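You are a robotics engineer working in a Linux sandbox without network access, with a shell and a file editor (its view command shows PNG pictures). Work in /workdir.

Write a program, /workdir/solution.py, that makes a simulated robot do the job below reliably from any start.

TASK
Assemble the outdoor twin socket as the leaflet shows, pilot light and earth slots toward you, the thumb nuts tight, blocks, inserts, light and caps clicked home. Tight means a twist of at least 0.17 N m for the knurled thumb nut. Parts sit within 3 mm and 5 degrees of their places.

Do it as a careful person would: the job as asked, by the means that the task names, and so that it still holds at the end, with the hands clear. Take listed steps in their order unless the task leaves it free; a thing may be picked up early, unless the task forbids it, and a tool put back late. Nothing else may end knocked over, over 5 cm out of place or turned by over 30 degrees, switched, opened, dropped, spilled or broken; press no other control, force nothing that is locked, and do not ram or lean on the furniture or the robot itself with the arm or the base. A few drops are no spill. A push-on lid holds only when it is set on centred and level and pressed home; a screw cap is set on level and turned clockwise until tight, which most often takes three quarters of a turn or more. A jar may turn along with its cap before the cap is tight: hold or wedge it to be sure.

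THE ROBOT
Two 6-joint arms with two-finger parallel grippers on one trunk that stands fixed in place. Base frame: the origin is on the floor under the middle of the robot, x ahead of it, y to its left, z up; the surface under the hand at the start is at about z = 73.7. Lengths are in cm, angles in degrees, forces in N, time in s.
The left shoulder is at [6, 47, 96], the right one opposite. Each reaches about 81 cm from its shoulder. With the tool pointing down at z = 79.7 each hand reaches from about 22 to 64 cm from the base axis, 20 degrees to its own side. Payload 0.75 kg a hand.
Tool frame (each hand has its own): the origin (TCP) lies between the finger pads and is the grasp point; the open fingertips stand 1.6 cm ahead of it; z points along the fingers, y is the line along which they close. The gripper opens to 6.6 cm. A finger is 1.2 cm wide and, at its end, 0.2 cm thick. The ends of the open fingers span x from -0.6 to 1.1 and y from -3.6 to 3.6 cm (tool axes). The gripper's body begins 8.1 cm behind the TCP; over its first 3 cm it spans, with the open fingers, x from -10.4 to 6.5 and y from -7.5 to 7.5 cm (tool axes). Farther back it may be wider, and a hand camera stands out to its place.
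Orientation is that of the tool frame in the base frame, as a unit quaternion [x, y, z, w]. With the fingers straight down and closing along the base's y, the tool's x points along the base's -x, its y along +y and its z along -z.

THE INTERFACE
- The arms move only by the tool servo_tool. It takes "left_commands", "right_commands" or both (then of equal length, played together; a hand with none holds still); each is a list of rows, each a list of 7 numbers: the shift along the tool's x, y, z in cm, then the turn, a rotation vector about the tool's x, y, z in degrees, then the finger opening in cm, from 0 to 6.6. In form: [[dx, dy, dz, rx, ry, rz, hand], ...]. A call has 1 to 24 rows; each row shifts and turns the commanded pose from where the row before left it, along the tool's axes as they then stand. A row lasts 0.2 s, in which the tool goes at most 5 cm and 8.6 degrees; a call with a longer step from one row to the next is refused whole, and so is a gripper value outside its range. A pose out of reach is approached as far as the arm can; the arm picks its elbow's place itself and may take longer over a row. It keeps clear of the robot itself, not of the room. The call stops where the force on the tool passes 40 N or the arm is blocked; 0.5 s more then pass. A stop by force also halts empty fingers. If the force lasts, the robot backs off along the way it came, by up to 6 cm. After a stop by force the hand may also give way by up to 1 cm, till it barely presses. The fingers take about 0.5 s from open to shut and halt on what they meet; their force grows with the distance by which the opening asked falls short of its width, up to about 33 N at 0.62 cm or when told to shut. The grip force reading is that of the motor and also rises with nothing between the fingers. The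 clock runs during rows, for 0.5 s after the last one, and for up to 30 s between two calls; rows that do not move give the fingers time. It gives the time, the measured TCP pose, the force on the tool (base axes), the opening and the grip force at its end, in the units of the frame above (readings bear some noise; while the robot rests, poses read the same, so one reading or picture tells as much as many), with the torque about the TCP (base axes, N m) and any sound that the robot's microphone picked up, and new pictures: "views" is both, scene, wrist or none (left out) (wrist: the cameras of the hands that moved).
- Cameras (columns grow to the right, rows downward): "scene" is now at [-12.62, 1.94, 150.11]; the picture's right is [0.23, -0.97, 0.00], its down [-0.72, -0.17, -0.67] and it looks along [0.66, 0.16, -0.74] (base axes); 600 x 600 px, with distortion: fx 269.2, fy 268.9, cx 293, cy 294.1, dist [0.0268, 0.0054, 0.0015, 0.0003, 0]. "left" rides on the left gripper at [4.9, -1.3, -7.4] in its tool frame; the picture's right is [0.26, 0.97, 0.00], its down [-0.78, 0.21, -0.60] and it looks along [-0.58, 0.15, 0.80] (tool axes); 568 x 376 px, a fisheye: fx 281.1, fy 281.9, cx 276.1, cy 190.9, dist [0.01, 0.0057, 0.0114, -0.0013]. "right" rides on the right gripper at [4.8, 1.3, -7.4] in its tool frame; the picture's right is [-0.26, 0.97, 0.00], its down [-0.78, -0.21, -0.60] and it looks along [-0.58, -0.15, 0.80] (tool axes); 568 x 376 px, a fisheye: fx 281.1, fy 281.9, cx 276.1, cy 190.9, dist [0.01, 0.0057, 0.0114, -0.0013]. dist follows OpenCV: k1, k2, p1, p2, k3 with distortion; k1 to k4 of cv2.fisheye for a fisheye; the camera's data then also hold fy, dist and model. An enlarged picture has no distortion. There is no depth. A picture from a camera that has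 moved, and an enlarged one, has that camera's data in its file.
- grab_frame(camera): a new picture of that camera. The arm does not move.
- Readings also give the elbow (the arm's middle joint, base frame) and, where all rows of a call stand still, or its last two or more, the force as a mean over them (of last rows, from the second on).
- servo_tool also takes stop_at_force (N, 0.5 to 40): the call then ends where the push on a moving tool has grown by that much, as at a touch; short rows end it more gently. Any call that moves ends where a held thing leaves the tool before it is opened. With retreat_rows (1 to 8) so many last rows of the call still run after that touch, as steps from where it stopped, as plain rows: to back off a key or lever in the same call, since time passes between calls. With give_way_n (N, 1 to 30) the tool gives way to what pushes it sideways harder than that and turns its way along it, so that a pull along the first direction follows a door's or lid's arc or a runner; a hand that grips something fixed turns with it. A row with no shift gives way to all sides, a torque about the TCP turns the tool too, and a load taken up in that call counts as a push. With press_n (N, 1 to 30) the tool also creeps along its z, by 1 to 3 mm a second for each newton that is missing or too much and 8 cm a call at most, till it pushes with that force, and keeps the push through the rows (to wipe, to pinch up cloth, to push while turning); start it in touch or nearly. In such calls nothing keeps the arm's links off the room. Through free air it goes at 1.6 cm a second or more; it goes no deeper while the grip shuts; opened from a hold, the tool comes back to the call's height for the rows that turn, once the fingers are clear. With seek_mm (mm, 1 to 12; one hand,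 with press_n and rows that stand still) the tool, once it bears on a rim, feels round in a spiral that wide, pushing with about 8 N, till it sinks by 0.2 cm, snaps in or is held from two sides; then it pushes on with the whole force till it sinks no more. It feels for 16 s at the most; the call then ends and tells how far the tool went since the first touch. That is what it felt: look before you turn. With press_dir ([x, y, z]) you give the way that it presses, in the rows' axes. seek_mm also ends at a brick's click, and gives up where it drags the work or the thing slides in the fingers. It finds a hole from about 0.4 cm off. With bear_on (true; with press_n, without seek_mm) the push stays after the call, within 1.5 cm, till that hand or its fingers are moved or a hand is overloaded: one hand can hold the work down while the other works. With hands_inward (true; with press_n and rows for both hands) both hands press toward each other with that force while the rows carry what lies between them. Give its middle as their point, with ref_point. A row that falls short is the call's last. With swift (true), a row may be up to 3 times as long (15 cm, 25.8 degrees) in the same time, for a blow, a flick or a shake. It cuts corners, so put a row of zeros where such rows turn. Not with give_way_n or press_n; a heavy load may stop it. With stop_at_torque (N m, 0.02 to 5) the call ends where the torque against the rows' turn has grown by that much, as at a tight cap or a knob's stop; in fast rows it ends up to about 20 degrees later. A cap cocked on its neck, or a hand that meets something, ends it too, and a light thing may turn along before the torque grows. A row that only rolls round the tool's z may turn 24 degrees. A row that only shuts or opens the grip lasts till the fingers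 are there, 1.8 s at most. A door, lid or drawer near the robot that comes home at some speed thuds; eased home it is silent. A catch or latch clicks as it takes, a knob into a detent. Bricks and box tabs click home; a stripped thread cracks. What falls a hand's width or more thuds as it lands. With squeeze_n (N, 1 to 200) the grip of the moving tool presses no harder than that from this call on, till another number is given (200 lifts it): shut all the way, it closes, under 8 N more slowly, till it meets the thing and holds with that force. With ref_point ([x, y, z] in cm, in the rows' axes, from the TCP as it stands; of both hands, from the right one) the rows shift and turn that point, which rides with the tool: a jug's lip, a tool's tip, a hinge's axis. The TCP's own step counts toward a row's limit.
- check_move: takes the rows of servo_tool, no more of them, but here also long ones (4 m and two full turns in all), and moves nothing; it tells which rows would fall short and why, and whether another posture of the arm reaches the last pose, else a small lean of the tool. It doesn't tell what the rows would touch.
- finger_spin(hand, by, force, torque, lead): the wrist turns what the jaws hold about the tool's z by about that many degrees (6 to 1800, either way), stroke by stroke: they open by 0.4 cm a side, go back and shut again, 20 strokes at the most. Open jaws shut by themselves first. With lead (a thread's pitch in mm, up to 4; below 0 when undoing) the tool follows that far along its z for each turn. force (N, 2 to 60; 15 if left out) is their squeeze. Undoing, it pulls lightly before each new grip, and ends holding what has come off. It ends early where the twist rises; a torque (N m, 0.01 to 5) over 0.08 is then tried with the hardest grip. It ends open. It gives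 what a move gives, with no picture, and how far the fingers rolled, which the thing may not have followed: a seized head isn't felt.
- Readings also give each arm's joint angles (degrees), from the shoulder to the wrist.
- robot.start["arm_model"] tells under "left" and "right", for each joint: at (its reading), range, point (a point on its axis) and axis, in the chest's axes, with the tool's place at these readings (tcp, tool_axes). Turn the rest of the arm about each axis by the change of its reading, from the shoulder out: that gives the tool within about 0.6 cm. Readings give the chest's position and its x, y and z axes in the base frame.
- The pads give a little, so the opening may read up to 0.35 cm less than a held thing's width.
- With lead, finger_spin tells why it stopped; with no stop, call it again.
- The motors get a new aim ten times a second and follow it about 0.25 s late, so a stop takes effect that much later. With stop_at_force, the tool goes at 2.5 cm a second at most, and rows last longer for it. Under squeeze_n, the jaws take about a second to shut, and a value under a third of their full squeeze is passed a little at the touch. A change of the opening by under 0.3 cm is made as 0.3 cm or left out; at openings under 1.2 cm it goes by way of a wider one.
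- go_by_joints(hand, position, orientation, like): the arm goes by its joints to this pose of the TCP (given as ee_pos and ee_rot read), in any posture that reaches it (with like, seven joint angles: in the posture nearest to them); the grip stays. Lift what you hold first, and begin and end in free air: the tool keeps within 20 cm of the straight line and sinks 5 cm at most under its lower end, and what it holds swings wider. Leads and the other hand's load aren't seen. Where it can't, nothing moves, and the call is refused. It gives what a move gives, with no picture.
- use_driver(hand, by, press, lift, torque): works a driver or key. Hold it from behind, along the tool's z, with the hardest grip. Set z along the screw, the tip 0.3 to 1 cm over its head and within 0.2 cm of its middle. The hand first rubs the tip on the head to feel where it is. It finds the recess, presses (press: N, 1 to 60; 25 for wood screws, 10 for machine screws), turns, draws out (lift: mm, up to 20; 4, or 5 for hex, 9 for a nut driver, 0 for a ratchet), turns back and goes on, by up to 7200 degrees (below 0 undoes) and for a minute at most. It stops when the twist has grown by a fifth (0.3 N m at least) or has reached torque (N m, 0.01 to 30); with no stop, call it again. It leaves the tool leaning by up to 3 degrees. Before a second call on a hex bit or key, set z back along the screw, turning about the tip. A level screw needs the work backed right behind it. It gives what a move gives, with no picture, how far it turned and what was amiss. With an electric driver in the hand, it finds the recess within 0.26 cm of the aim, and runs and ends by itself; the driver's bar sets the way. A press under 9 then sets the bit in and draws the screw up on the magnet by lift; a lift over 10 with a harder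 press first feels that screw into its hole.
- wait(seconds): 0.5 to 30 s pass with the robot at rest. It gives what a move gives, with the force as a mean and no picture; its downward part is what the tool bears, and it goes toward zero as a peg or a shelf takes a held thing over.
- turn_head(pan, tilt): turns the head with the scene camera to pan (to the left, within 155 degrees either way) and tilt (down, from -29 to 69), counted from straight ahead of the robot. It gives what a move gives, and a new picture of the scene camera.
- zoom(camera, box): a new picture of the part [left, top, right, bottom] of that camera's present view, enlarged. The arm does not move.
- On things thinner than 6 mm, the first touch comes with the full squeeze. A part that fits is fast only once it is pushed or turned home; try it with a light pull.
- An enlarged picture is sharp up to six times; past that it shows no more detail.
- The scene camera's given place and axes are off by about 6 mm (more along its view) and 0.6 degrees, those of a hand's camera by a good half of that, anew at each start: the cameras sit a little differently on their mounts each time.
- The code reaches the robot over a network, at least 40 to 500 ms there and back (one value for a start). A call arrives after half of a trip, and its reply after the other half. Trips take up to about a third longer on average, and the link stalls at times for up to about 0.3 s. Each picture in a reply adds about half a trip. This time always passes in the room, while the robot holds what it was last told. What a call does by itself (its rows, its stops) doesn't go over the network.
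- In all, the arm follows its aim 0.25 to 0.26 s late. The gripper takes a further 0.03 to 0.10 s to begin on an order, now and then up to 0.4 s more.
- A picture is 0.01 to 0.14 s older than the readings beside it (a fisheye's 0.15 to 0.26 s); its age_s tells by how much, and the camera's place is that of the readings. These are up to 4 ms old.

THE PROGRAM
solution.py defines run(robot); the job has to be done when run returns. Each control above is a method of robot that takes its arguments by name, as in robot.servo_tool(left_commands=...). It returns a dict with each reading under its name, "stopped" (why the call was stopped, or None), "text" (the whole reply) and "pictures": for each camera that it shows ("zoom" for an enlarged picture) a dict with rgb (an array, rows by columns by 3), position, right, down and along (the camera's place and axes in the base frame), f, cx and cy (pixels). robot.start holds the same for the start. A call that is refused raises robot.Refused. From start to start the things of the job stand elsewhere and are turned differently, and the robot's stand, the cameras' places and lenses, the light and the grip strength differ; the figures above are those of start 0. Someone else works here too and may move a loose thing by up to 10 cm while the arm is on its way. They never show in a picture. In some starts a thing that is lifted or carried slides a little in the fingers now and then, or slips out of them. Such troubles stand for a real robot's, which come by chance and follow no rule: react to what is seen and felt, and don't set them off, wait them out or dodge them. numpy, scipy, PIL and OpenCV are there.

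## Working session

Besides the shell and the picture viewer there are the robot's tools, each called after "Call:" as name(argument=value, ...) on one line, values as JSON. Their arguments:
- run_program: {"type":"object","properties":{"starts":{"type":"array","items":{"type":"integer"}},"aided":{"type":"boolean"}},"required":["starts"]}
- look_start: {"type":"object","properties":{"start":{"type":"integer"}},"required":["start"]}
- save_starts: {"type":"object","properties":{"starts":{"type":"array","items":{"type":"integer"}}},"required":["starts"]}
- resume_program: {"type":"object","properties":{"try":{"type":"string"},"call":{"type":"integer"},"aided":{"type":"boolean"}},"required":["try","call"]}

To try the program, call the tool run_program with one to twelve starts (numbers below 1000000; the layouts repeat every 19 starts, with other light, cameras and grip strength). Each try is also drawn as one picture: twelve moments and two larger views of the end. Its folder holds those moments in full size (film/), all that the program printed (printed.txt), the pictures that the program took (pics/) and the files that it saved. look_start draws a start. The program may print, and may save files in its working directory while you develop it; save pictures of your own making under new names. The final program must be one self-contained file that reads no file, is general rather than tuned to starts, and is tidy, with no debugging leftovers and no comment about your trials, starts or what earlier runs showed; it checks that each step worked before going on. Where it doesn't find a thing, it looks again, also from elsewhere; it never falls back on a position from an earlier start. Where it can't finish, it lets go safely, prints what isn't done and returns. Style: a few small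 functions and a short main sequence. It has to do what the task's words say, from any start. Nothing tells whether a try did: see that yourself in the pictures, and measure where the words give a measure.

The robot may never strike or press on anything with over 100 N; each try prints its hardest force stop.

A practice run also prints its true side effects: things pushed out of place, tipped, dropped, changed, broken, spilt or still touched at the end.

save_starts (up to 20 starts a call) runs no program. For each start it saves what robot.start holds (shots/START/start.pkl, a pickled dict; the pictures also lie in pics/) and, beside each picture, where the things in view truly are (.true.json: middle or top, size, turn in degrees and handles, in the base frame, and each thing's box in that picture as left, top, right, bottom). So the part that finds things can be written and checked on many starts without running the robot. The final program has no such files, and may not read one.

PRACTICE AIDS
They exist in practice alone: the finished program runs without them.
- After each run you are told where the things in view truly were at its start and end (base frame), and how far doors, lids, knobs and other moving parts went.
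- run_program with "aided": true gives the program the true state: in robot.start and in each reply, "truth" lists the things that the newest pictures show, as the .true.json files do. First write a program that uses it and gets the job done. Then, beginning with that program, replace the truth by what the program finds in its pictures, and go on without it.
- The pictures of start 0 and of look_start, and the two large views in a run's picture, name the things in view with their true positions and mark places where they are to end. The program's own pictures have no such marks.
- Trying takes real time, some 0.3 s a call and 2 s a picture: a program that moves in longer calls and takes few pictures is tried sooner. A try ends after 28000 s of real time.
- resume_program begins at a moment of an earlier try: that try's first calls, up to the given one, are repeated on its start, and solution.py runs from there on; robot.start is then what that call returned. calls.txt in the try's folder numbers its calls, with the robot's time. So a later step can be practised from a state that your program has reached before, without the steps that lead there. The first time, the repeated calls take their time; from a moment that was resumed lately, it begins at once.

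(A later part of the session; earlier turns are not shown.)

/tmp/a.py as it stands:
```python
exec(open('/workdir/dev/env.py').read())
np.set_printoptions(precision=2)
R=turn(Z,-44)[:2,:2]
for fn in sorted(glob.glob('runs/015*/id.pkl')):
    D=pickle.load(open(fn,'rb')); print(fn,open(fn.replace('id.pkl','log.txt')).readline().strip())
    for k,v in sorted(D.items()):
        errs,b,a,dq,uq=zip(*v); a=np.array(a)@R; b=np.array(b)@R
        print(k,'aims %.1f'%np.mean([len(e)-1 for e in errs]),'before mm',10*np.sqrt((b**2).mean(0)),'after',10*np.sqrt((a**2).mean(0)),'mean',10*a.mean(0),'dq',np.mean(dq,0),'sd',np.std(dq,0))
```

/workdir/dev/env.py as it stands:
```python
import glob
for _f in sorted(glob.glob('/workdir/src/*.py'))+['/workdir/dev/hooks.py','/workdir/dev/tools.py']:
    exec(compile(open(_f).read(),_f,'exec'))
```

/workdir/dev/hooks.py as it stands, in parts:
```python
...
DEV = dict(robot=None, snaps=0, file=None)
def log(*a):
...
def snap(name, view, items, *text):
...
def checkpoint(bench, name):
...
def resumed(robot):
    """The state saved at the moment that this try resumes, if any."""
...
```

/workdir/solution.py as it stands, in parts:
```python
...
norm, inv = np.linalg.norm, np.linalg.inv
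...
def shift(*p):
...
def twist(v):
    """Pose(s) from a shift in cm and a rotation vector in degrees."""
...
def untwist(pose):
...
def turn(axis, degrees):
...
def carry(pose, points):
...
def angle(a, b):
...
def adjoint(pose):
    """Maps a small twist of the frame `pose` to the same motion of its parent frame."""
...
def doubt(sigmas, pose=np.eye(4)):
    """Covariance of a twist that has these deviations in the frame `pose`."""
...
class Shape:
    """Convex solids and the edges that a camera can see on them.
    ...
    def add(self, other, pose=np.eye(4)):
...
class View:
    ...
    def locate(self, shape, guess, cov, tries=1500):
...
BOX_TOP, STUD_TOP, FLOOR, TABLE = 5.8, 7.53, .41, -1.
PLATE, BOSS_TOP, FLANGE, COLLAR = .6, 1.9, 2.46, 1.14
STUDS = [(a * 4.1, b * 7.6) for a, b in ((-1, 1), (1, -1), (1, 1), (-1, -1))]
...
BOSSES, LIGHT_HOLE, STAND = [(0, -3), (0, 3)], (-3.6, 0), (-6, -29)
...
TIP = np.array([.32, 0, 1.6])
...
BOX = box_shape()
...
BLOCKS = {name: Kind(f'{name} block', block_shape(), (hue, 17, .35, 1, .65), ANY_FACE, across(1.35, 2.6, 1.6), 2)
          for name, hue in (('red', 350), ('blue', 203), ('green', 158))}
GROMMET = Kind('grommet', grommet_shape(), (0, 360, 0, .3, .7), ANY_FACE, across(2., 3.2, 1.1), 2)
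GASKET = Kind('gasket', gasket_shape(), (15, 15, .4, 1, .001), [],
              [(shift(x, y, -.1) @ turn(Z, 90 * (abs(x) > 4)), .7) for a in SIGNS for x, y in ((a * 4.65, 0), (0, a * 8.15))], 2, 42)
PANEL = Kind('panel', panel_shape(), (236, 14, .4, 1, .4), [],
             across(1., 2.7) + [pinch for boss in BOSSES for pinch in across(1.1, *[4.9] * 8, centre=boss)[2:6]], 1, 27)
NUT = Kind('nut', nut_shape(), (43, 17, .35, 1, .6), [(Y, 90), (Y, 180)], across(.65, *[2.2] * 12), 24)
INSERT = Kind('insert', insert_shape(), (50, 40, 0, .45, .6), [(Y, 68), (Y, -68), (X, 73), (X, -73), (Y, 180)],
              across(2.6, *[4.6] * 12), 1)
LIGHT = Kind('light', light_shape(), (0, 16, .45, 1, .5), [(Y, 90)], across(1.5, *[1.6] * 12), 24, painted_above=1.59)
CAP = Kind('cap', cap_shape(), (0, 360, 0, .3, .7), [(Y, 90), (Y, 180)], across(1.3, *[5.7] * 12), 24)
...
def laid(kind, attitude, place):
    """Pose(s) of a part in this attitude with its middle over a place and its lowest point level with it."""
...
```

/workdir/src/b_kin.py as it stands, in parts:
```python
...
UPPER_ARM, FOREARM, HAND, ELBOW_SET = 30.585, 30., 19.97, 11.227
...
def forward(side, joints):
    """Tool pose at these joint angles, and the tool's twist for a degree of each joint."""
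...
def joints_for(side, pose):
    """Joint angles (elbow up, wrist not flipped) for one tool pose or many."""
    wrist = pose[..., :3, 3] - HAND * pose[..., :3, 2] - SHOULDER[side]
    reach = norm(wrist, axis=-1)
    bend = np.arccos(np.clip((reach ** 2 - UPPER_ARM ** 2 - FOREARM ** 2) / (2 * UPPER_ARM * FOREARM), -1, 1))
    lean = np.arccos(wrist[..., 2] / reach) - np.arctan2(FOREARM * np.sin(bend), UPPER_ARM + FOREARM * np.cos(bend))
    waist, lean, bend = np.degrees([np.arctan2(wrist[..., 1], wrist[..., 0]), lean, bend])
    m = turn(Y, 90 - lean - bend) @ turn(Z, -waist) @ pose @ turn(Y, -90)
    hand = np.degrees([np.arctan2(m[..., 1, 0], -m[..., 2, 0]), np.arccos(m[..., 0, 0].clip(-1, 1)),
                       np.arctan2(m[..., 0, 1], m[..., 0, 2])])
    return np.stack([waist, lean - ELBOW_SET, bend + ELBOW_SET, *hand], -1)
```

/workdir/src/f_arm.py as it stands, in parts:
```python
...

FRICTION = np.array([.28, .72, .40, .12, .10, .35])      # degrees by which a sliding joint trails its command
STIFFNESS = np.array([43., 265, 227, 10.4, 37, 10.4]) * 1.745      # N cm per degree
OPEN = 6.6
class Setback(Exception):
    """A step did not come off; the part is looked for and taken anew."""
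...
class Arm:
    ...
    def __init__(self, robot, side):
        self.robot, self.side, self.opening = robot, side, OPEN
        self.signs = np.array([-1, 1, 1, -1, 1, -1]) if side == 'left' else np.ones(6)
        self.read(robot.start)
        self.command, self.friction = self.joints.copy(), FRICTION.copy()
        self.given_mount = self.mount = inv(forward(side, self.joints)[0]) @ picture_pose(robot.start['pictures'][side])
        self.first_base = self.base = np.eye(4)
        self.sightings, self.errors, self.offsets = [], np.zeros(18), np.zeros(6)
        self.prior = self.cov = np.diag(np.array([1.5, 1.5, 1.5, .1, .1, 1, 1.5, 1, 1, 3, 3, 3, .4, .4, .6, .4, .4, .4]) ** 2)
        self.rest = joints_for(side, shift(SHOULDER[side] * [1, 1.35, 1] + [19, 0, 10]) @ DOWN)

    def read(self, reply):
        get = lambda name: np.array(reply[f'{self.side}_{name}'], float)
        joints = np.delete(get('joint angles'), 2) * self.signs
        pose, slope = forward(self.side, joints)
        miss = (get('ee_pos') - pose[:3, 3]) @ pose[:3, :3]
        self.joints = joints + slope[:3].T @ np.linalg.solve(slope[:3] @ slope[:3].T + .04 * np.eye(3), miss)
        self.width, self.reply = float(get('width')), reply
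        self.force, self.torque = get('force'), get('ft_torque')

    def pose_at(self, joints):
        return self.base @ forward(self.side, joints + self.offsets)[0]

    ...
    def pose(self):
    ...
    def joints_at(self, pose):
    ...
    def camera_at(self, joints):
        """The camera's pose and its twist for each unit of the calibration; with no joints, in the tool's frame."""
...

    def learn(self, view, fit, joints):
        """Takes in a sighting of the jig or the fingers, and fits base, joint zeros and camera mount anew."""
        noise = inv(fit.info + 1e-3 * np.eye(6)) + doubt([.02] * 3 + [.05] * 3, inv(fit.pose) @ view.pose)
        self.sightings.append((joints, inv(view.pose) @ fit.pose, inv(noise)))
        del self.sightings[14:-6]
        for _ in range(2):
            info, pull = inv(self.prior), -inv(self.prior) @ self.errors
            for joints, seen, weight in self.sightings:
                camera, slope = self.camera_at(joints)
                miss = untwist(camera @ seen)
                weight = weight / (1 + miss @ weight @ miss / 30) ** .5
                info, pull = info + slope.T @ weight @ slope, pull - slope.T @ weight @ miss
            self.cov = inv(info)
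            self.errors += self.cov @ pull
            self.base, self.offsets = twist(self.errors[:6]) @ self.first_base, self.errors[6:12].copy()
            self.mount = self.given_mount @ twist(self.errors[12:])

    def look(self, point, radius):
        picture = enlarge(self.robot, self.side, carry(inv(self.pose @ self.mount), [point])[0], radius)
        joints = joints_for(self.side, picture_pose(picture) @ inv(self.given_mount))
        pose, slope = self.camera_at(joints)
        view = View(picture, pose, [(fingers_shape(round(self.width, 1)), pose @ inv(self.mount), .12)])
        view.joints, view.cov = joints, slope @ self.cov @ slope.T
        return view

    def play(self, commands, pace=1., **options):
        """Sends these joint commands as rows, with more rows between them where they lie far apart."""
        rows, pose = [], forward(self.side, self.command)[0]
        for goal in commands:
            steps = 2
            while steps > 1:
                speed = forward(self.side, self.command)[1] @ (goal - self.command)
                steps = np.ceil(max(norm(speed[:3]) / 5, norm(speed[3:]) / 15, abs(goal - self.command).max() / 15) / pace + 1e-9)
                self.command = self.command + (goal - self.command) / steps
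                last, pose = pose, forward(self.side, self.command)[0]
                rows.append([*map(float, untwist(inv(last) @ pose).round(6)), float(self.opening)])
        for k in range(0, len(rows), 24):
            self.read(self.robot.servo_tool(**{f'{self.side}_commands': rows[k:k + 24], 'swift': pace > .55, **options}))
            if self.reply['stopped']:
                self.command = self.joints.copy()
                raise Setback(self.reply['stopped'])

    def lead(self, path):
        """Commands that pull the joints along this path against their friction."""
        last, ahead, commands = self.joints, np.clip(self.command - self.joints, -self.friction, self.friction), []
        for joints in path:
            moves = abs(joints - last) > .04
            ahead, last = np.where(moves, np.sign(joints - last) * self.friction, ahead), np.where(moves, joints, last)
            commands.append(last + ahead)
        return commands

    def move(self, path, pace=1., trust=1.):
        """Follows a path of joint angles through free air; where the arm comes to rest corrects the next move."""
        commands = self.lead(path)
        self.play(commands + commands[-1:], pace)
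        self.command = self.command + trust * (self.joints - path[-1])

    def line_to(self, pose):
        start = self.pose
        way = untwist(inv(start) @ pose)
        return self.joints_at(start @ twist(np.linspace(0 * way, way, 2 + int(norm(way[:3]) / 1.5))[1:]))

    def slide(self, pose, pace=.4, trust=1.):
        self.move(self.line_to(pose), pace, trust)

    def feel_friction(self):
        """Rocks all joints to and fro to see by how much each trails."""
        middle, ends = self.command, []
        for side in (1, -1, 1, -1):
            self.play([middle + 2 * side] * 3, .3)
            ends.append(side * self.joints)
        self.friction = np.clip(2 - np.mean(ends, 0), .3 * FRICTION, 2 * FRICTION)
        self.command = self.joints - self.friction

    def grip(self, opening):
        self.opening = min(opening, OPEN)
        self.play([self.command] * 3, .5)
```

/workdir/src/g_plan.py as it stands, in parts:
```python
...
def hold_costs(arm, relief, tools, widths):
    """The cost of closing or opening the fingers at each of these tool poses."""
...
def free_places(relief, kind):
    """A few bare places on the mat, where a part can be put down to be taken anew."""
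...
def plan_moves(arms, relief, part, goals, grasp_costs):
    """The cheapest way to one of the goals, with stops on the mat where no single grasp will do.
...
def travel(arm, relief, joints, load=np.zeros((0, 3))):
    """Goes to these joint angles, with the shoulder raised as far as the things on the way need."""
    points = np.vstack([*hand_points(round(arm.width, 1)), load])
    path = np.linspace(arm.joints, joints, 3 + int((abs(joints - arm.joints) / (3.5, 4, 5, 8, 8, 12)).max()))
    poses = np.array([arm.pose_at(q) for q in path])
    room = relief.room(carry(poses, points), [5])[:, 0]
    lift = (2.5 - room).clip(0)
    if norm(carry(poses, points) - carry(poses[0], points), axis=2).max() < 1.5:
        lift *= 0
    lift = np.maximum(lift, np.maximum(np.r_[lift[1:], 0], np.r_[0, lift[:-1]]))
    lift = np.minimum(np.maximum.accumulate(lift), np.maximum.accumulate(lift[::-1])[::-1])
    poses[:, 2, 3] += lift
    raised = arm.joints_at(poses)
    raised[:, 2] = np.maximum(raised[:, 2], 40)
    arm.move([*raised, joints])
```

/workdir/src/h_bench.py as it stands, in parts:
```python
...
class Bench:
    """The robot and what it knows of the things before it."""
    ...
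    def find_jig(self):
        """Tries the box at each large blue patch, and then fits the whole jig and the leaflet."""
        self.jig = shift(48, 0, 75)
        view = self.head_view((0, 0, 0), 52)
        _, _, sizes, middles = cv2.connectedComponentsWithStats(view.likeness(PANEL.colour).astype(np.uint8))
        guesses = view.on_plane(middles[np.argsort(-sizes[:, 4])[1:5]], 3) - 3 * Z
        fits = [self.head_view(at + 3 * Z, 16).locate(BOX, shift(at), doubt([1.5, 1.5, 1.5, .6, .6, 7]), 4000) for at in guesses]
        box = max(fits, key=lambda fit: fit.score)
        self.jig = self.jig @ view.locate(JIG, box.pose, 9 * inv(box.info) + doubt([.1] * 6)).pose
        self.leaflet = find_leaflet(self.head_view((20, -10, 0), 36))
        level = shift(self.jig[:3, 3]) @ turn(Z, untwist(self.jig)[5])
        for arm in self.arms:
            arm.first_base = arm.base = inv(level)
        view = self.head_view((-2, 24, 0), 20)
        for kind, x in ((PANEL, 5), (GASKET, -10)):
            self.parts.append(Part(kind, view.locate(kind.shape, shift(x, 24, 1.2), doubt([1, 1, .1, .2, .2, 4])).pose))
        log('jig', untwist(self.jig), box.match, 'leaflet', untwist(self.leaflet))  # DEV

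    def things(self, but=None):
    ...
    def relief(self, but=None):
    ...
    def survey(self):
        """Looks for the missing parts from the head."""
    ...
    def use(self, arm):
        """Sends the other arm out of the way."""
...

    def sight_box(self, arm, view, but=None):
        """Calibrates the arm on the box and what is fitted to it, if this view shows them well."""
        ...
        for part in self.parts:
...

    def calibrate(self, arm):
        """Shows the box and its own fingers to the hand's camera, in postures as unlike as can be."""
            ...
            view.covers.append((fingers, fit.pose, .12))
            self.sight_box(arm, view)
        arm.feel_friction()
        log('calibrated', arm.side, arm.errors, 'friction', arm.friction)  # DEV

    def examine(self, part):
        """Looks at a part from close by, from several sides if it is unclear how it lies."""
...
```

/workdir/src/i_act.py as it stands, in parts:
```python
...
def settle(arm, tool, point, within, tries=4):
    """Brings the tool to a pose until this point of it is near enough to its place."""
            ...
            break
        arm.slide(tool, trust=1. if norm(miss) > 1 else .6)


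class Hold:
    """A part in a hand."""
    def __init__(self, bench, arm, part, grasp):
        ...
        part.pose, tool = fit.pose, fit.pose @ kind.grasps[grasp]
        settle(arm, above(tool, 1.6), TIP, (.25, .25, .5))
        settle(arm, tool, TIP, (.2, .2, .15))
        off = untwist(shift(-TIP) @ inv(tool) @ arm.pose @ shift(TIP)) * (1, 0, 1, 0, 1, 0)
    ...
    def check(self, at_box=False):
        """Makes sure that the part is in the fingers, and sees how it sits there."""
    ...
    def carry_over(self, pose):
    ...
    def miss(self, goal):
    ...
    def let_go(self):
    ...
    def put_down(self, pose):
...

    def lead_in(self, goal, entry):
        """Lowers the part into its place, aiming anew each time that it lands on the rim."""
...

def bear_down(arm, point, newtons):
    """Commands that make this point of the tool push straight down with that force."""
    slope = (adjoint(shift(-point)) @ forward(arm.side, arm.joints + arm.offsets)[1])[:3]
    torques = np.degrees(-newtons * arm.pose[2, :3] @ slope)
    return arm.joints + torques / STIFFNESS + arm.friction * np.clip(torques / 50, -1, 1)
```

Call:
run_program(starts=[1,6,12], aided=true)

```text
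start 1: the program ran to its end; ended at 589 s after 502 calls; force stops 0; side effects: none; picture: runs/015_start1/film.png
truly, at the start (base frame, cm): orange gasket middle [34.5, 28.6, 76.3], turned -85.0 degrees; blue socket panel middle [49.4, 29.9, 77.0], turned -85.0 degrees; grey cable grommet middle [47.9, -32.5, 75.4], turned 129.0 degrees; grey cable grommet middle [41.6, -7.0, 76.4], turned -140.0 degrees; red terminal block middle [34.3, -11.9, 75.6], turned 35.0 degrees; blue terminal block middle [30.9, -25.5, 75.6], turned -74.0 degrees; green terminal block middle [30.8, -16.9, 75.6], turned -134.0 degrees; knurled thumb nut middle [31.8, 11.7, 75.5], turned -11.0 degrees; knurled thumb nut middle [52.1, -20.6, 75.5], turned 87.0 degrees; knurled thumb nut middle [49.1, -25.6, 75.5], turned -21.0 degrees; knurled thumb nut middle [42.3, -27.9, 75.5], turned 132.0 degrees; cream socket insert middle [57.4, -2.1, 76.5], turned -152.0 degrees; grey weather cap middle [62.6, -28.7, 75.8], turned -13.0 degrees; cream socket insert middle [61.2, -16.8, 76.5], turned -108.0 degrees; grey weather cap middle [33.1, 2.8, 76.1], turned -37.0 degrees; red pilot light middle [42.4, -20.6, 75.6], turned -157.0 degrees
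truly, at the end (base frame, cm): orange gasket middle [34.5, 28.6, 76.3], turned -85.0 degrees; blue socket panel middle [49.4, 29.9, 77.0], turned -85.0 degrees; grey cable grommet middle [47.9, -32.5, 75.4], turned 129.0 degrees; grey cable grommet middle [41.6, -7.0, 76.4], turned -140.0 degrees; red terminal block middle [34.3, -11.9, 75.6], turned 35.0 degrees; blue terminal block middle [30.9, -25.5, 75.6], turned -74.0 degrees; green terminal block middle [30.8, -16.9, 75.6], turned -134.0 degrees; knurled thumb nut middle [31.8, 11.7, 75.5], turned -11.0 degrees; knurled thumb nut middle [52.1, -20.6, 75.5], turned 87.0 degrees; knurled thumb nut middle [49.1, -25.6, 75.5], turned -21.0 degrees; knurled thumb nut middle [42.3, -27.9, 75.5], turned 132.0 degrees; cream socket insert middle [57.4, -2.1, 76.5], turned -152.0 degrees; grey weather cap middle [62.6, -28.7, 75.8], turned -13.0 degrees; cream socket insert middle [61.2, -16.8, 76.5], turned -108.0 degrees; grey weather cap middle [33.1, 2.8, 76.1], turned -37.0 degrees; red pilot light middle [42.4, -20.6, 75.6], turned -157.0 degrees

start 6: the program ran to its end; ended at 672 s after 531 calls; force stops 0; side effects: none; picture: runs/015_start6/film.png
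truly, at the start (base frame, cm): orange gasket middle [34.1, 27.8, 75.6], turned -91.0 degrees; blue socket panel middle [49.1, 27.5, 76.4], turned -91.0 degrees; grey cable grommet middle [37.6, -17.7, 75.7], turned 99.0 degrees; grey cable grommet middle [55.2, 2.0, 75.7], turned -87.0 degrees; red terminal block middle [29.9, -21.4, 75.0], turned 163.0 degrees; blue terminal block middle [26.1, -28.9, 75.0], turned 27.0 degrees; green terminal block middle [27.0, -13.4, 75.0], turned -125.0 degrees; knurled thumb nut middle [55.9, -21.5, 74.8], turned 80.0 degrees; knurled thumb nut middle [27.1, -6.0, 74.8], turned 77.0 degrees; knurled thumb nut middle [41.9, -19.9, 74.8], turned -101.0 degrees; knurled thumb nut middle [40.8, -27.6, 74.8], turned 56.0 degrees; cream socket insert middle [44.7, -36.1, 74.9], turned 8.0 degrees; grey weather cap middle [35.9, -11.5, 75.5], turned 82.0 degrees; cream socket insert middle [49.8, -18.4, 75.9], turned -116.0 degrees; grey weather cap middle [30.2, 0.8, 75.5], turned -150.0 degrees; red pilot light middle [39.1, -23.4, 75.0], turned -19.0 degrees
truly, at the end (base frame, cm): orange gasket middle [34.1, 27.8, 75.6], turned -91.0 degrees; blue socket panel middle [49.1, 27.5, 76.4], turned -91.0 degrees; grey cable grommet middle [37.6, -17.7, 75.7], turned 99.0 degrees; grey cable grommet middle [55.2, 2.0, 75.7], turned -87.0 degrees; red terminal block middle [29.9, -21.4, 75.0], turned 163.0 degrees; blue terminal block middle [26.1, -28.9, 75.0], turned 27.0 degrees; green terminal block middle [27.0, -13.4, 75.0], turned -125.0 degrees; knurled thumb nut middle [55.9, -21.5, 74.8], turned 80.0 degrees; knurled thumb nut middle [27.1, -6.0, 74.8], turned 77.0 degrees; knurled thumb nut middle [41.9, -19.9,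 74.8], turned -101.0 degrees; knurled thumb nut middle [40.8, -27.6, 74.8], turned 56.0 degrees; cream socket insert middle [44.7, -36.1, 74.9], turned 8.0 degrees; grey weather cap middle [35.9, -11.5, 75.5], turned 82.0 degrees; cream socket insert middle [49.8, -18.4, 75.9], turned -116.0 degrees; grey weather cap middle [30.2, 0.8, 75.5], turned -150.0 degrees; red pilot light middle [39.1, -23.4, 75.0], turned -19.0 degrees

start 12: the program ran to its end; ended at 608 s after 493 calls; force stops 0; side effects: none; picture: runs/015_start12/film.png
truly, at the start (base frame, cm): orange gasket middle [36.4, 27.6, 76.9], turned -88.0 degrees; blue socket panel middle [51.4, 28.1, 77.6], turned -88.0 degrees; grey cable grommet middle [62.8, -5.9, 76.5], turned 111.0 degrees; grey cable grommet middle [52.7, -9.7, 76.9], turned -25.0 degrees; red terminal block middle [34.6, -30.3, 76.2], turned 101.0 degrees; blue terminal block middle [31.4, -13.3, 76.2], turned 101.0 degrees; green terminal block middle [34.6, -13.5, 76.6], turned -88.0 degrees; knurled thumb nut middle [59.3, 8.4, 76.1], turned -74.0 degrees; knurled thumb nut middle [43.6, -11.2, 76.1], turned 171.0 degrees; knurled thumb nut middle [46.3, -22.9, 76.1], turned 156.0 degrees; knurled thumb nut middle [44.4, -30.1, 76.1], turned 22.0 degrees; cream socket insert middle [58.1, 1.0, 77.1], turned 56.0 degrees; grey weather cap middle [57.6, -21.3, 76.7], turned 141.0 degrees; cream socket insert middle [64.2, -31.3, 76.1], turned 176.0 degrees; grey weather cap middle [34.4, 9.8, 76.7], turned -137.0 degrees; red pilot light middle [40.1, -22.4, 76.2], turned -112.0 degrees
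truly, at the end (base frame, cm): orange gasket middle [36.4, 27.6, 76.9], turned -88.0 degrees; blue socket panel middle [51.4, 28.1, 77.6], turned -88.0 degrees; grey cable grommet middle [62.8, -5.9, 76.5], turned 111.0 degrees; grey cable grommet middle [52.7, -9.7, 76.9], turned -25.0 degrees; red terminal block middle [34.6, -30.3, 76.2], turned 101.0 degrees; blue terminal block middle [31.4, -13.3, 76.2], turned 101.0 degrees; green terminal block middle [34.6, -13.5, 76.6], turned -88.0 degrees; knurled thumb nut middle [59.3, 8.4, 76.1], turned -74.0 degrees; knurled thumb nut middle [43.6, -11.2, 76.1], turned 171.0 degrees; knurled thumb nut middle [46.3, -22.9, 76.1], turned 156.0 degrees; knurled thumb nut middle [44.4, -30.1, 76.1], turned 22.0 degrees; cream socket insert middle [58.1, 1.0, 77.1], turned 56.0 degrees; grey weather cap middle [57.6, -21.3, 76.7], turned 141.0 degrees; cream socket insert middle [64.2, -31.3, 76.1], turned 176.0 degrees; grey weather cap middle [34.4, 9.8, 76.7], turned -137.0 degrees; red pilot light middle [40.1, -22.4, 76.2], turned -112.0 degrees
```

```bash
cd /workdir && python3 /tmp/a.py | sed -E 's/ +/ /g; s/\[ /[/g'
```

```text
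runs/015_start1/id.pkl [7 16] [0.19 0.8 0.42 0.24 0.14 0.15]
(1, 0) aims 6.7 before mm [1.09 0.39] after [1.15 0.61] mean [-0.31 0.23] dq [-0.01 0.51 0.08 -0.03 -0.12 0. ] sd [0.01 0.27 0.14 0.19 0.44 0. ]
(1, 0.12) aims 5.5 before mm [0.82 0.5 ] after [1.14 0.7 ] mean [0.08 -0.19] dq [-0.01 0.41 0.16 0.11 -0.23 0. ] sd [0.01 0.15 0.27 0.17 0.37 0. ]
(3, 0) aims 4.2 before mm [0.67 0.48] after [1.41 0.57] mean [0.27 0.42] dq [-0.01 0.53 0.12 -0.05 -0.15 -0.01] sd [0.02 0.22 0.13 0.13 0.41 0.03]
(3, 0.12) aims 6.8 before mm [0.93 0.67] after [0.7 0.87] mean [-0.06 0.5 ] dq [-0.01 0.45 0.03 -0.05 -0.22 -0.01] sd [0.02 0.2 0.08 0.15 0.35 0.03]
(8, 0) aims 5.2 before mm [0.65 0.3 ] after [1.28 0.55] mean [0.15 0.04] dq [-0.02 0.53 0.1 0.04 -0.17 -0.03] sd [0.01 0.24 0.27 0.15 0.35 0.06]
(8, 0.12) aims 5.8 before mm [0.84 0.38] after [1.18 0.76] mean [0.28 0.03] dq [-0.02 0.45 0.14 0.03 -0.15 -0.02] sd [0.01 0.23 0.18 0.19 0.31 0.04]
runs/015_start12/id.pkl [7 16] [0.29 0.72 0.62 0.19 0.03 0.12]
(1, 0) aims 6.1 before mm [0.6 0.5] after [0.85 0.56] mean [0.27 -0.14] dq [0.01 0.41 -0. 0.03 -0.01 -0.03] sd [0.02 0.18 0.07 0.09 0.31 0.06]
(1, 0.12) aims 5.2 before mm [0.4 0.34] after [1.14 0.52] mean [0.42 -0.19] dq [0. 0.42 0.07 0.05 0.01 -0.01] sd [0.03 0.24 0.14 0.13 0.31 0.1 ]
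(3, 0) aims 6.2 before mm [0.6 0.54] after [1.68 0.37] mean [0.59 -0. ] dq [0. 0.35 0.13 -0.04 -0.04 0.01] sd [0.01 0.19 0.22 0.17 0.42 0.03]
(3, 0.12) aims 3.9 before mm [0.46 0.2 ] after [1.12 0.86] mean [0.05 -0.03] dq [0.01 0.42 0.02 -0.02 0.01 0. ] sd [0.01 0.25 0.17 0.22 0.33 0. ]
(8, 0) aims 5.8 before mm [0.55 0.33] after [0.75 0.54] mean [-0.24 -0.25] dq [0.01 0.48 -0.02 0.08 -0.03 0.02] sd [0.02 0.17 0.15 0.19 0.34 0.04]
(8, 0.12) aims 5.9 before mm [0.62 0.48] after [1.24 0.67] mean [0.02 -0.25] dq [0.01 0.36 0.13 0.15 -0.12 -0.01] sd [0.01 0.18 0.29 0.19 0.45 0.03]
runs/015_start6/id.pkl [7 17] [0.27 0.83 0.4 0.24 0.2 0.33]
(1, 0) aims 6.4 before mm [0.98 0.51] after [1.13 0.63] mean [0.02 -0.23] dq [0. 0.22 0.05 0. 0.06 -0.01] sd [0.02 0.15 0.12 0.14 0.33 0.03]
(1, 0.12) aims 4.9 before mm [0.89 0.46] after [1.49 0.46] mean [0.09 -0.1 ] dq [-0. 0.17 0.04 0.01 -0.19 -0.02] sd [0.02 0.18 0.12 0.11 0.35 0.06]
(3, 0) aims 5.3 before mm [0.6 0.54] after [1.02 0.79] mean [0.35 -0.47] dq [-0.01 0.3 0.06 0.13 0.04 0. ] sd [0.02 0.18 0.1 0.22 0.21 0. ]
(3, 0.12) aims 6.3 before mm [1.14 0.63] after [1.04 0.92] mean [-0.11 -0.48] dq [-0.01 0.22 0.01 0.13 -0.23 0. ] sd [0.02 0.16 0.04 0.15 0.2 0. ]
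(8, 0) aims 6.7 before mm [0.68 0.53] after [0.79 0.41] mean [0.17 -0.03] dq [-0.01 0.23 0.04 0.08 -0.03 0. ] sd [0.01 0.13 0.24 0.17 0.3 0. ]
(8, 0.12) aims 6.3 before mm [1.27 0.88] after [0.93 0.65] mean [-0.06 0.07] dq [0. 0.24 0.09 -0.04 -0.12 0. ] sd [0.02 0.16 0.2 0.19 0.2 0.04]
```

```bash
cd /workdir
python3 - <<'E'
import re
def sub(fn,a,b):
    s=open(fn).read(); assert a in s,(fn,a); open(fn,'w').write(s.replace(a,b,1))
def between(fn,a,b,new):
    s=open(fn).read(); i=s.index(a); j=s.index(b,i) if b else len(s); open(fn,'w').write(s[:i]+new+s[j:])
open('dev/ed.py','w').write('''def sub(fn,a,b):
    s=open(fn).read(); assert a in s,(fn,a); open(fn,'w').write(s.replace(a,b,1))
def between(fn,a,b,new):
    s=open(fn).read(); i=s.index(a); j=s.index(b,i) if b else len(s); open(fn,'w').write(s[:i]+new+s[j:])
''')
sub('src/b_kin.py',"(2 * UPPER_ARM * FOREARM), -1, 1))","(2 * UPPER_ARM * FOREARM), -1, .94))")
sub('src/b_kin.py','"""Joint angles (elbow up, wrist not flipped)','"""Joint angles (elbow up and never straight, wrist not flipped)')
f='src/f_arm.py'
sub(f,"FRICTION = np.array([.28, .72, .40, .12, .10, .35])      # degrees by which a sliding joint trails its command","FRICTION = np.array([.28, .75, .28, .05, 0, .1])      # degrees by which a sliding joint trails its command\nTRUST = np.array([.7, .6, .45, .5, .35, .6])      # the share of a joint's miss that will show again in the next move")
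sub(f,"self.command, self.friction = self.joints.copy(), FRICTION.copy()","self.command = self.joints.copy()")
sub(f,"self.sightings, self.errors, self.offsets = [], np.zeros(18), np.zeros(6)\n        self.prior = self.cov =","self.offsets = np.zeros(6)\n        self.cov =")
sub(f,"self.first_base = self.base = np.eye(4)\n        self.offsets = np.zeros(6)","self.base, self.offsets = np.eye(4), np.zeros(6)")
between(f,"    def learn(","    def look(",'''    def learn(self, view, fit, joints):
        """Takes in a sighting of the box or the fingers: a Kalman step on base, joint zeros and camera mount."""
        noise = inv(fit.info + 1e-3 * np.eye(6)) + doubt([.02] * 3 + [.05] * 3, inv(fit.pose) @ view.pose)
        base, offsets, mount, change = self.base, self.offsets, self.mount, np.zeros(18)
        for _ in range(3):
            camera, slope = self.camera_at(joints)
            gain = self.cov @ slope.T @ inv(slope @ self.cov @ slope.T + noise)
            change = gain @ (slope @ change - untwist(camera @ inv(view.pose) @ fit.pose))
            self.base, self.offsets, self.mount = twist(change[:6]) @ base, offsets + change[6:12], mount @ twist(change[12:])
        self.cov = self.cov - gain @ slope @ self.cov + np.diag((.05 * change) ** 2)

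''')
between(f,"    def lead(","    def line_to(",'''    def lead(self, path):
        """Commands that pull the joints along this path against their friction."""
        last, ahead, commands = self.joints, 0, []
        for joints in path:
            moves = abs(joints - last) > FRICTION / 8
            ahead, last = np.where(moves, np.sign(joints - last) * FRICTION, ahead), np.where(moves, joints, last)
            commands.append(last + ahead)
        return commands

    def move(self, path, pace=.8, trust=TRUST):
        """Follows a path of joint angles; where the arm comes to rest corrects the next move."""
        self.play(self.lead([*path, path[-1]]), pace)
        self.command = self.command + trust * (self.joints - path[-1])

''')
sub(f,"def slide(self, pose, pace=.4, trust=1.):","def slide(self, pose, pace=.25, trust=TRUST):")
between(f,"    def feel_friction(","    def grip(","")
sub(f,"        self.force, self.torque = get('force'), get('ft_torque')\n","        self.force, self.torque = get('force'), get('ft_torque')\n        self.clicks += 'snap' in reply['text'] or 'click' in reply['text'].partition('heard')[2]\n        DEV.setdefault('trace', []).append((self.side, DEV['robot'] and DEV['robot'].n, getattr(self, 'command', joints).copy(), self.joints, self.force, self.torque))  # DEV\n")
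sub(f,"self.robot, self.side, self.opening = robot, side, OPEN","self.robot, self.side, self.opening, self.clicks = robot, side, OPEN, 0")
f='src/g_plan.py'
between(f,"    raised = arm.joints_at(poses)",None,'''    if lift[0] > .5:
        arm.slide(poses[0], .35)
    arm.move(arm.joints_at(poses[1:]))
    if lift[-1] > 0:
        arm.slide(arm.pose_at(joints))
''')
f='src/h_bench.py'
sub(f,"arm.first_base = arm.base = inv(level)","arm.base = inv(level)")
sub(f,"        arm.feel_friction()\n        log('calibrated', arm.side, arm.errors, 'friction', arm.friction)","        log('calibrated', arm.side, untwist(inv(arm.base)), arm.offsets, untwist(inv(arm.given_mount) @ arm.mount))")
between(f,"    def sight_box(","    def calibrate(",'''    def sight_box(self, arm, view, but=None, drift=1.):
        """Calibrates the arm on the box and what is fitted to it, if this view shows them well."""
        shape, play = Shape(BOX.step).add(BOX), doubt(drift * np.array([.05, .05, .03, .05, .05, .2]))
        for part in self.parts:
            if part.fitted and part is not but:
                shape.add(part.kind.shape, part.pose)
        fit = view.locate(shape, np.eye(4), view.cov + 4 * play + doubt([.05] * 3 + [.2] * 3, view.pose))
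        snap('box', view, [(shape, fit.pose)], fit.match, fit.count, untwist(fit.pose))  # DEV
        if fit.match > .4 and fit.count > 30:
            arm.cov[:6, :6] += play
            arm.learn(view, fit, view.joints)
            change = arm.camera_at(view.joints)[0] @ inv(view.pose)
            view.pose, view.covers = change @ view.pose, [(shape, change @ pose, grow) for shape, pose, grow in view.covers]

''')
sub(f,"            self.sight_box(arm, view)\n","            self.sight_box(arm, view, drift=0)\n")
f='src/i_act.py'
sub(f,"arm.slide(tool, trust=1. if norm(miss) > 1 else .6)","arm.slide(tool)")
sub(f,"(.2, .2, .15))","(.25, .25, .22))")
sub(f,"(.25, .25, .5))","(.3, .3, .6))")
sub(f,"arm.friction * np","FRICTION * np")
between(f,"    def lead_in(","\n\ndef bear_down",'''    def aim(self, pose):
        """Joint angles that give the part this place and heading, with waist and elbow left as they stand."""
        arm, used, kept = self.arm, [1, 3, 4, 5], [0, 1, 2, 5]
        slope = adjoint(self.grasp) @ forward(arm.side, arm.joints + arm.offsets)[1]
        joints = arm.joints.copy()
        joints[used] += np.linalg.solve(slope[np.ix_(kept, used)], untwist(self.grasp @ inv(arm.pose) @ pose)[kept])
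        return joints

    def hover(self, mouth):
        self.check(at_box=True)
        settle(self.arm, shift(.7 * Z) @ mouth @ self.grasp, inv(self.grasp)[:3, 3], (.2, .2, .35))

    def peck(self, mouth):
        """Lowers the part by the shoulder alone, and lifts it again unless it has sunk in."""
        dip = .6 * np.eye(6)[1]
        self.arm.move(self.aim(mouth) + np.outer((-.4, .3, 1), dip), .5, TRUST * (FRICTION < .2))
        log('   peck', self.miss(mouth), untwist(inv(mouth) @ self.arm.pose @ inv(self.grasp))[3:], self.arm.force)  # DEV
        if self.miss(mouth)[2] < -.25:
            self.check(at_box=True)
            feet = carry(inv(mouth) @ self.part.pose, self.part.kind.points * (1, 1, 0))
            log('   seen', untwist(inv(mouth) @ self.part.pose), feet[:, 2].max())  # DEV
            if feet[:, 2].max() < -.2:
                return True
        self.arm.move([self.aim(mouth) - dip], .5)
        return False
''')
E
cat > dev/e10.py <<'E'

def seek(hold, mouth, n):
    arm = hold.arm
    arm.move(hold.aim(mouth) + np.outer((-.3, 0, .1), np.eye(6)[1]), .5, 0); log('   touch', hold.miss(mouth), arm.force)
    arm.read(arm.robot.servo_tool(**{arm.side + '_commands': [[0.] * 7] * 2}, press_n=n, seek_mm=3, press_dir=[float(x) for x in -arm.pose[2, :3]]))
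    arm.command = arm.joints.copy()
    log('   seek', hold.miss(mouth), arm.force, arm.width); hold.check(True); log('   seen', untwist(inv(mouth) @ hold.part.pose))
    return hold.miss(mouth)[2] < -.25
def spin(hold, goal):
    arm, bench = hold.arm, hold.bench; relief = bench.relief(hold.part)
    angles = np.arange(180, -181, -5.); ring_ = turn(Z, angles)
    ok = hold_costs(arm, relief, goal @ ring_ @ hold.grasp, np.array([hold.width])) < 7
    q = arm.joints_at(goal @ ring_ @ hold.grasp); ok[1:] &= abs(np.diff(q, axis=0)).max(1) < 30
    i = j = 36
    while i > 0 and ok[i - 1]: i -= 1
    while j < 72 and ok[j + 1]: j += 1
    log('arc', angles[i], angles[j], 'tilt', angle(hold.grasp[:3, 2], -Z), q[i], q[j])
    h, total, first = hold.miss(goal)[2], 0, 36
    for n in range(45):
        path = lambda dz: arm.joints_at(shift((h + dz) * Z) @ goal @ ring_ @ hold.grasp)
        try: arm.play(arm.lead(path(-.3)[first:j + 1][::2]), 1, stop_at_torque=.12, squeeze_n=15); stop = False
        except Setback: stop = True
        a = untwist(inv(goal) @ arm.pose @ inv(hold.grasp)); total += angles[first] - a[5]
        log('  stroke', n, 'total %d' % total, a, arm.force, arm.torque, arm.width)
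        if stop and n > 0:
            for k in range(5):
                arm.play([arm.command + arm.joints_at(goal @ turn(Z, -1.) @ inv(goal) @ arm.pose) - arm.joints] * 4, .3, squeeze_n=200)
                log('  tighten', untwist(inv(goal) @ arm.pose @ inv(hold.grasp)), arm.force, arm.torque)
        now = int(np.abs(angles - a[5]).argmin())
        arm.grip(3.3); arm.move([*path(0)[i:now + 1][::-2], path(0)[i]], 1); first = i
        if n % 3 == 0 or stop:
            view = arm.look(goal[:3, 3], 6); fit = view.locate(NUT.shape, shift(h * Z) @ goal, doubt([.1, .1, .2, 3, 3, .1])); snap('nut', view, [(NUT.shape, fit.pose)], fit.match, untwist(inv(goal) @ fit.pose))
            if fit.match < .35: break
            h = (fit.pose - goal)[2, 3]
        if stop and n > 0: break
        arm.opening = 0; arm.play([arm.command] * 2, .5, squeeze_n=15)
    arm.play([arm.command], .5, squeeze_n=200)
def fit_one(bench, part, goal, entry, press, use_seek):
    kind = part.kind; goals = goal @ kind.twins
    for moves in range(4):
        if kind.radius < 5 and not bench.examine(part): raise Setback('gone')
        arm, grasp, poses, left = plan_moves(bench.arms, bench.relief(part), part, goals, 0)
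        hold = Hold(bench, arm, part, grasp)
        cost = hold_costs(arm, bench.relief(part), poses @ hold.grasp, np.array([hold.width])) + left
        best = cost.argmin(); log('place', best, len(goals), cost[best], untwist(poses[best]), arm.joints_at(poses[best] @ hold.grasp).round())
        if not np.isfinite(cost[best]):
            cost = hold_costs(arm, bench.relief(part), poses @ kind.grasps[grasp], np.array([hold.width])) + left; best = cost.argmin()
        if best >= len(goals):
            hold.put_down(poses[best]); continue
        goal = goals[best]; mouth = shift(entry * Z) @ goal
        hold.carry_over(shift(2 * Z) @ mouth); done = False
        for r in range(5):
            hold.hover(mouth)
            if use_seek and r < 2:
                done = seek(hold, mouth, 6)
                if not done: arm.slide(shift(Z) @ arm.pose, trust=1.)
            else: done = any(hold.peck(mouth) for _ in range(7))
            if done or (kind is NUT and r == 2): break
        log('IN' if done else 'NOT IN', kind.name, 'seek' if use_seek and r < 2 else 'peck')
        if kind is NUT:
            if not done: arm.move([hold.aim(shift(-.3 * Z) @ mouth)], .2, 0)
            spin(hold, goal)
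        elif done:
            arm.slide(shift(-.3 * Z) @ goal @ hold.grasp, .1, trust=0); log('down', hold.miss(goal), arm.force)
            clicks = arm.clicks
            for f in press:
                arm.play([bear_down(arm, inv(hold.grasp)[:3, 3], f)] * 4, .3); log('push', f, hold.miss(goal), arm.force, arm.width)
                if arm.clicks > clicks: break
            arm.play([bear_down(arm, TIP, 2)] * 2, .3)
            hold.check(True); log('seen', untwist(inv(goal) @ part.pose))
        else:
            hold.put_down(laid(kind, goal, free_places(bench.relief(part), kind)[0]) if kind.radius < 5 else shift(-10, 24, 1.2) @ turn(Z, untwist(goal)[5])); return
        hold.let_go()
        view = arm.look(part.middle, max(8, kind.radius + 2)); view.covers.append((kind.shape, part.pose, .2)); bench.sight_box(arm, view); view.covers.pop(); view.covers += [(s, p, -.05) for s, p in bench.things(part)]
        fit = view.locate(kind.shape, goal, doubt([.1, .1, .2, 2, 2, 2])); snap('after', view, [(kind.shape, fit.pose)], fit.match, untwist(inv(goal) @ fit.pose))
        part.pose, part.fitted = goal, True
        return
def run(robot):
    robot, bench = resumed(robot)
    if bench is None:
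        bench = Bench(robot); bench.survey()
        for arm in bench.arms: bench.calibrate(arm)
        bench.step = 0
    panel = shift(0, 0, 6.2); parity = bench.jig[0, 3] > 47
    jobs = ([(BLOCKS['green'], shift(0, -4.4, FLOOR), .71, (5, 10, 15, 20, 26))] + [(GROMMET, shift(0, a * 8.345, 2.7) @ turn(Z, 90), 3.1, (4, 8, 15)) for a in (-1, 1)] + [(GASKET, shift(0, 0, 5.8), 1.73, (3,)), (PANEL, panel, 1.33, (3, 6))]
            + [(NUT, shift(*STUDS[3], 6.8), .73, ())] + [(INSERT, panel @ shift(0, -3, BOSS_TOP - FLANGE), 2.46, (5, 10, 15, 20, 26)), (LIGHT, panel @ shift(*LIGHT_HOLE, PLATE - COLLAR), 1.14, (5, 10, 15, 20, 26)), (CAP, panel @ shift(0, -3, .6), 2.22, (5, 10, 15, 20, 26))])
    try:
        while bench.step < len(jobs):
            kind, *job = jobs[bench.step]; checkpoint(bench, kind.name)
            try:
                parts = [p for p in bench.parts if p.kind is kind and not p.fitted]
                if parts: fit_one(bench, min(parts, key=lambda p: norm(p.middle - job[0][:3, 3])), *job, parity)
            except Setback as e:
                log('SETBACK', e)
                for arm in bench.arms: arm.grip(max(arm.opening, arm.width + 1))
            bench.step += 1
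        checkpoint(bench, 'end'); bench.use(None)
    except Exception: log(traceback.format_exc())
    pickle.dump(DEV['trace'], open('trace.pkl', 'wb'))
E
cat src/*.py dev/hooks.py dev/e10.py > solution.py; python3 -c "exec(open('solution.py').read())"
```

```text
(no output)
```

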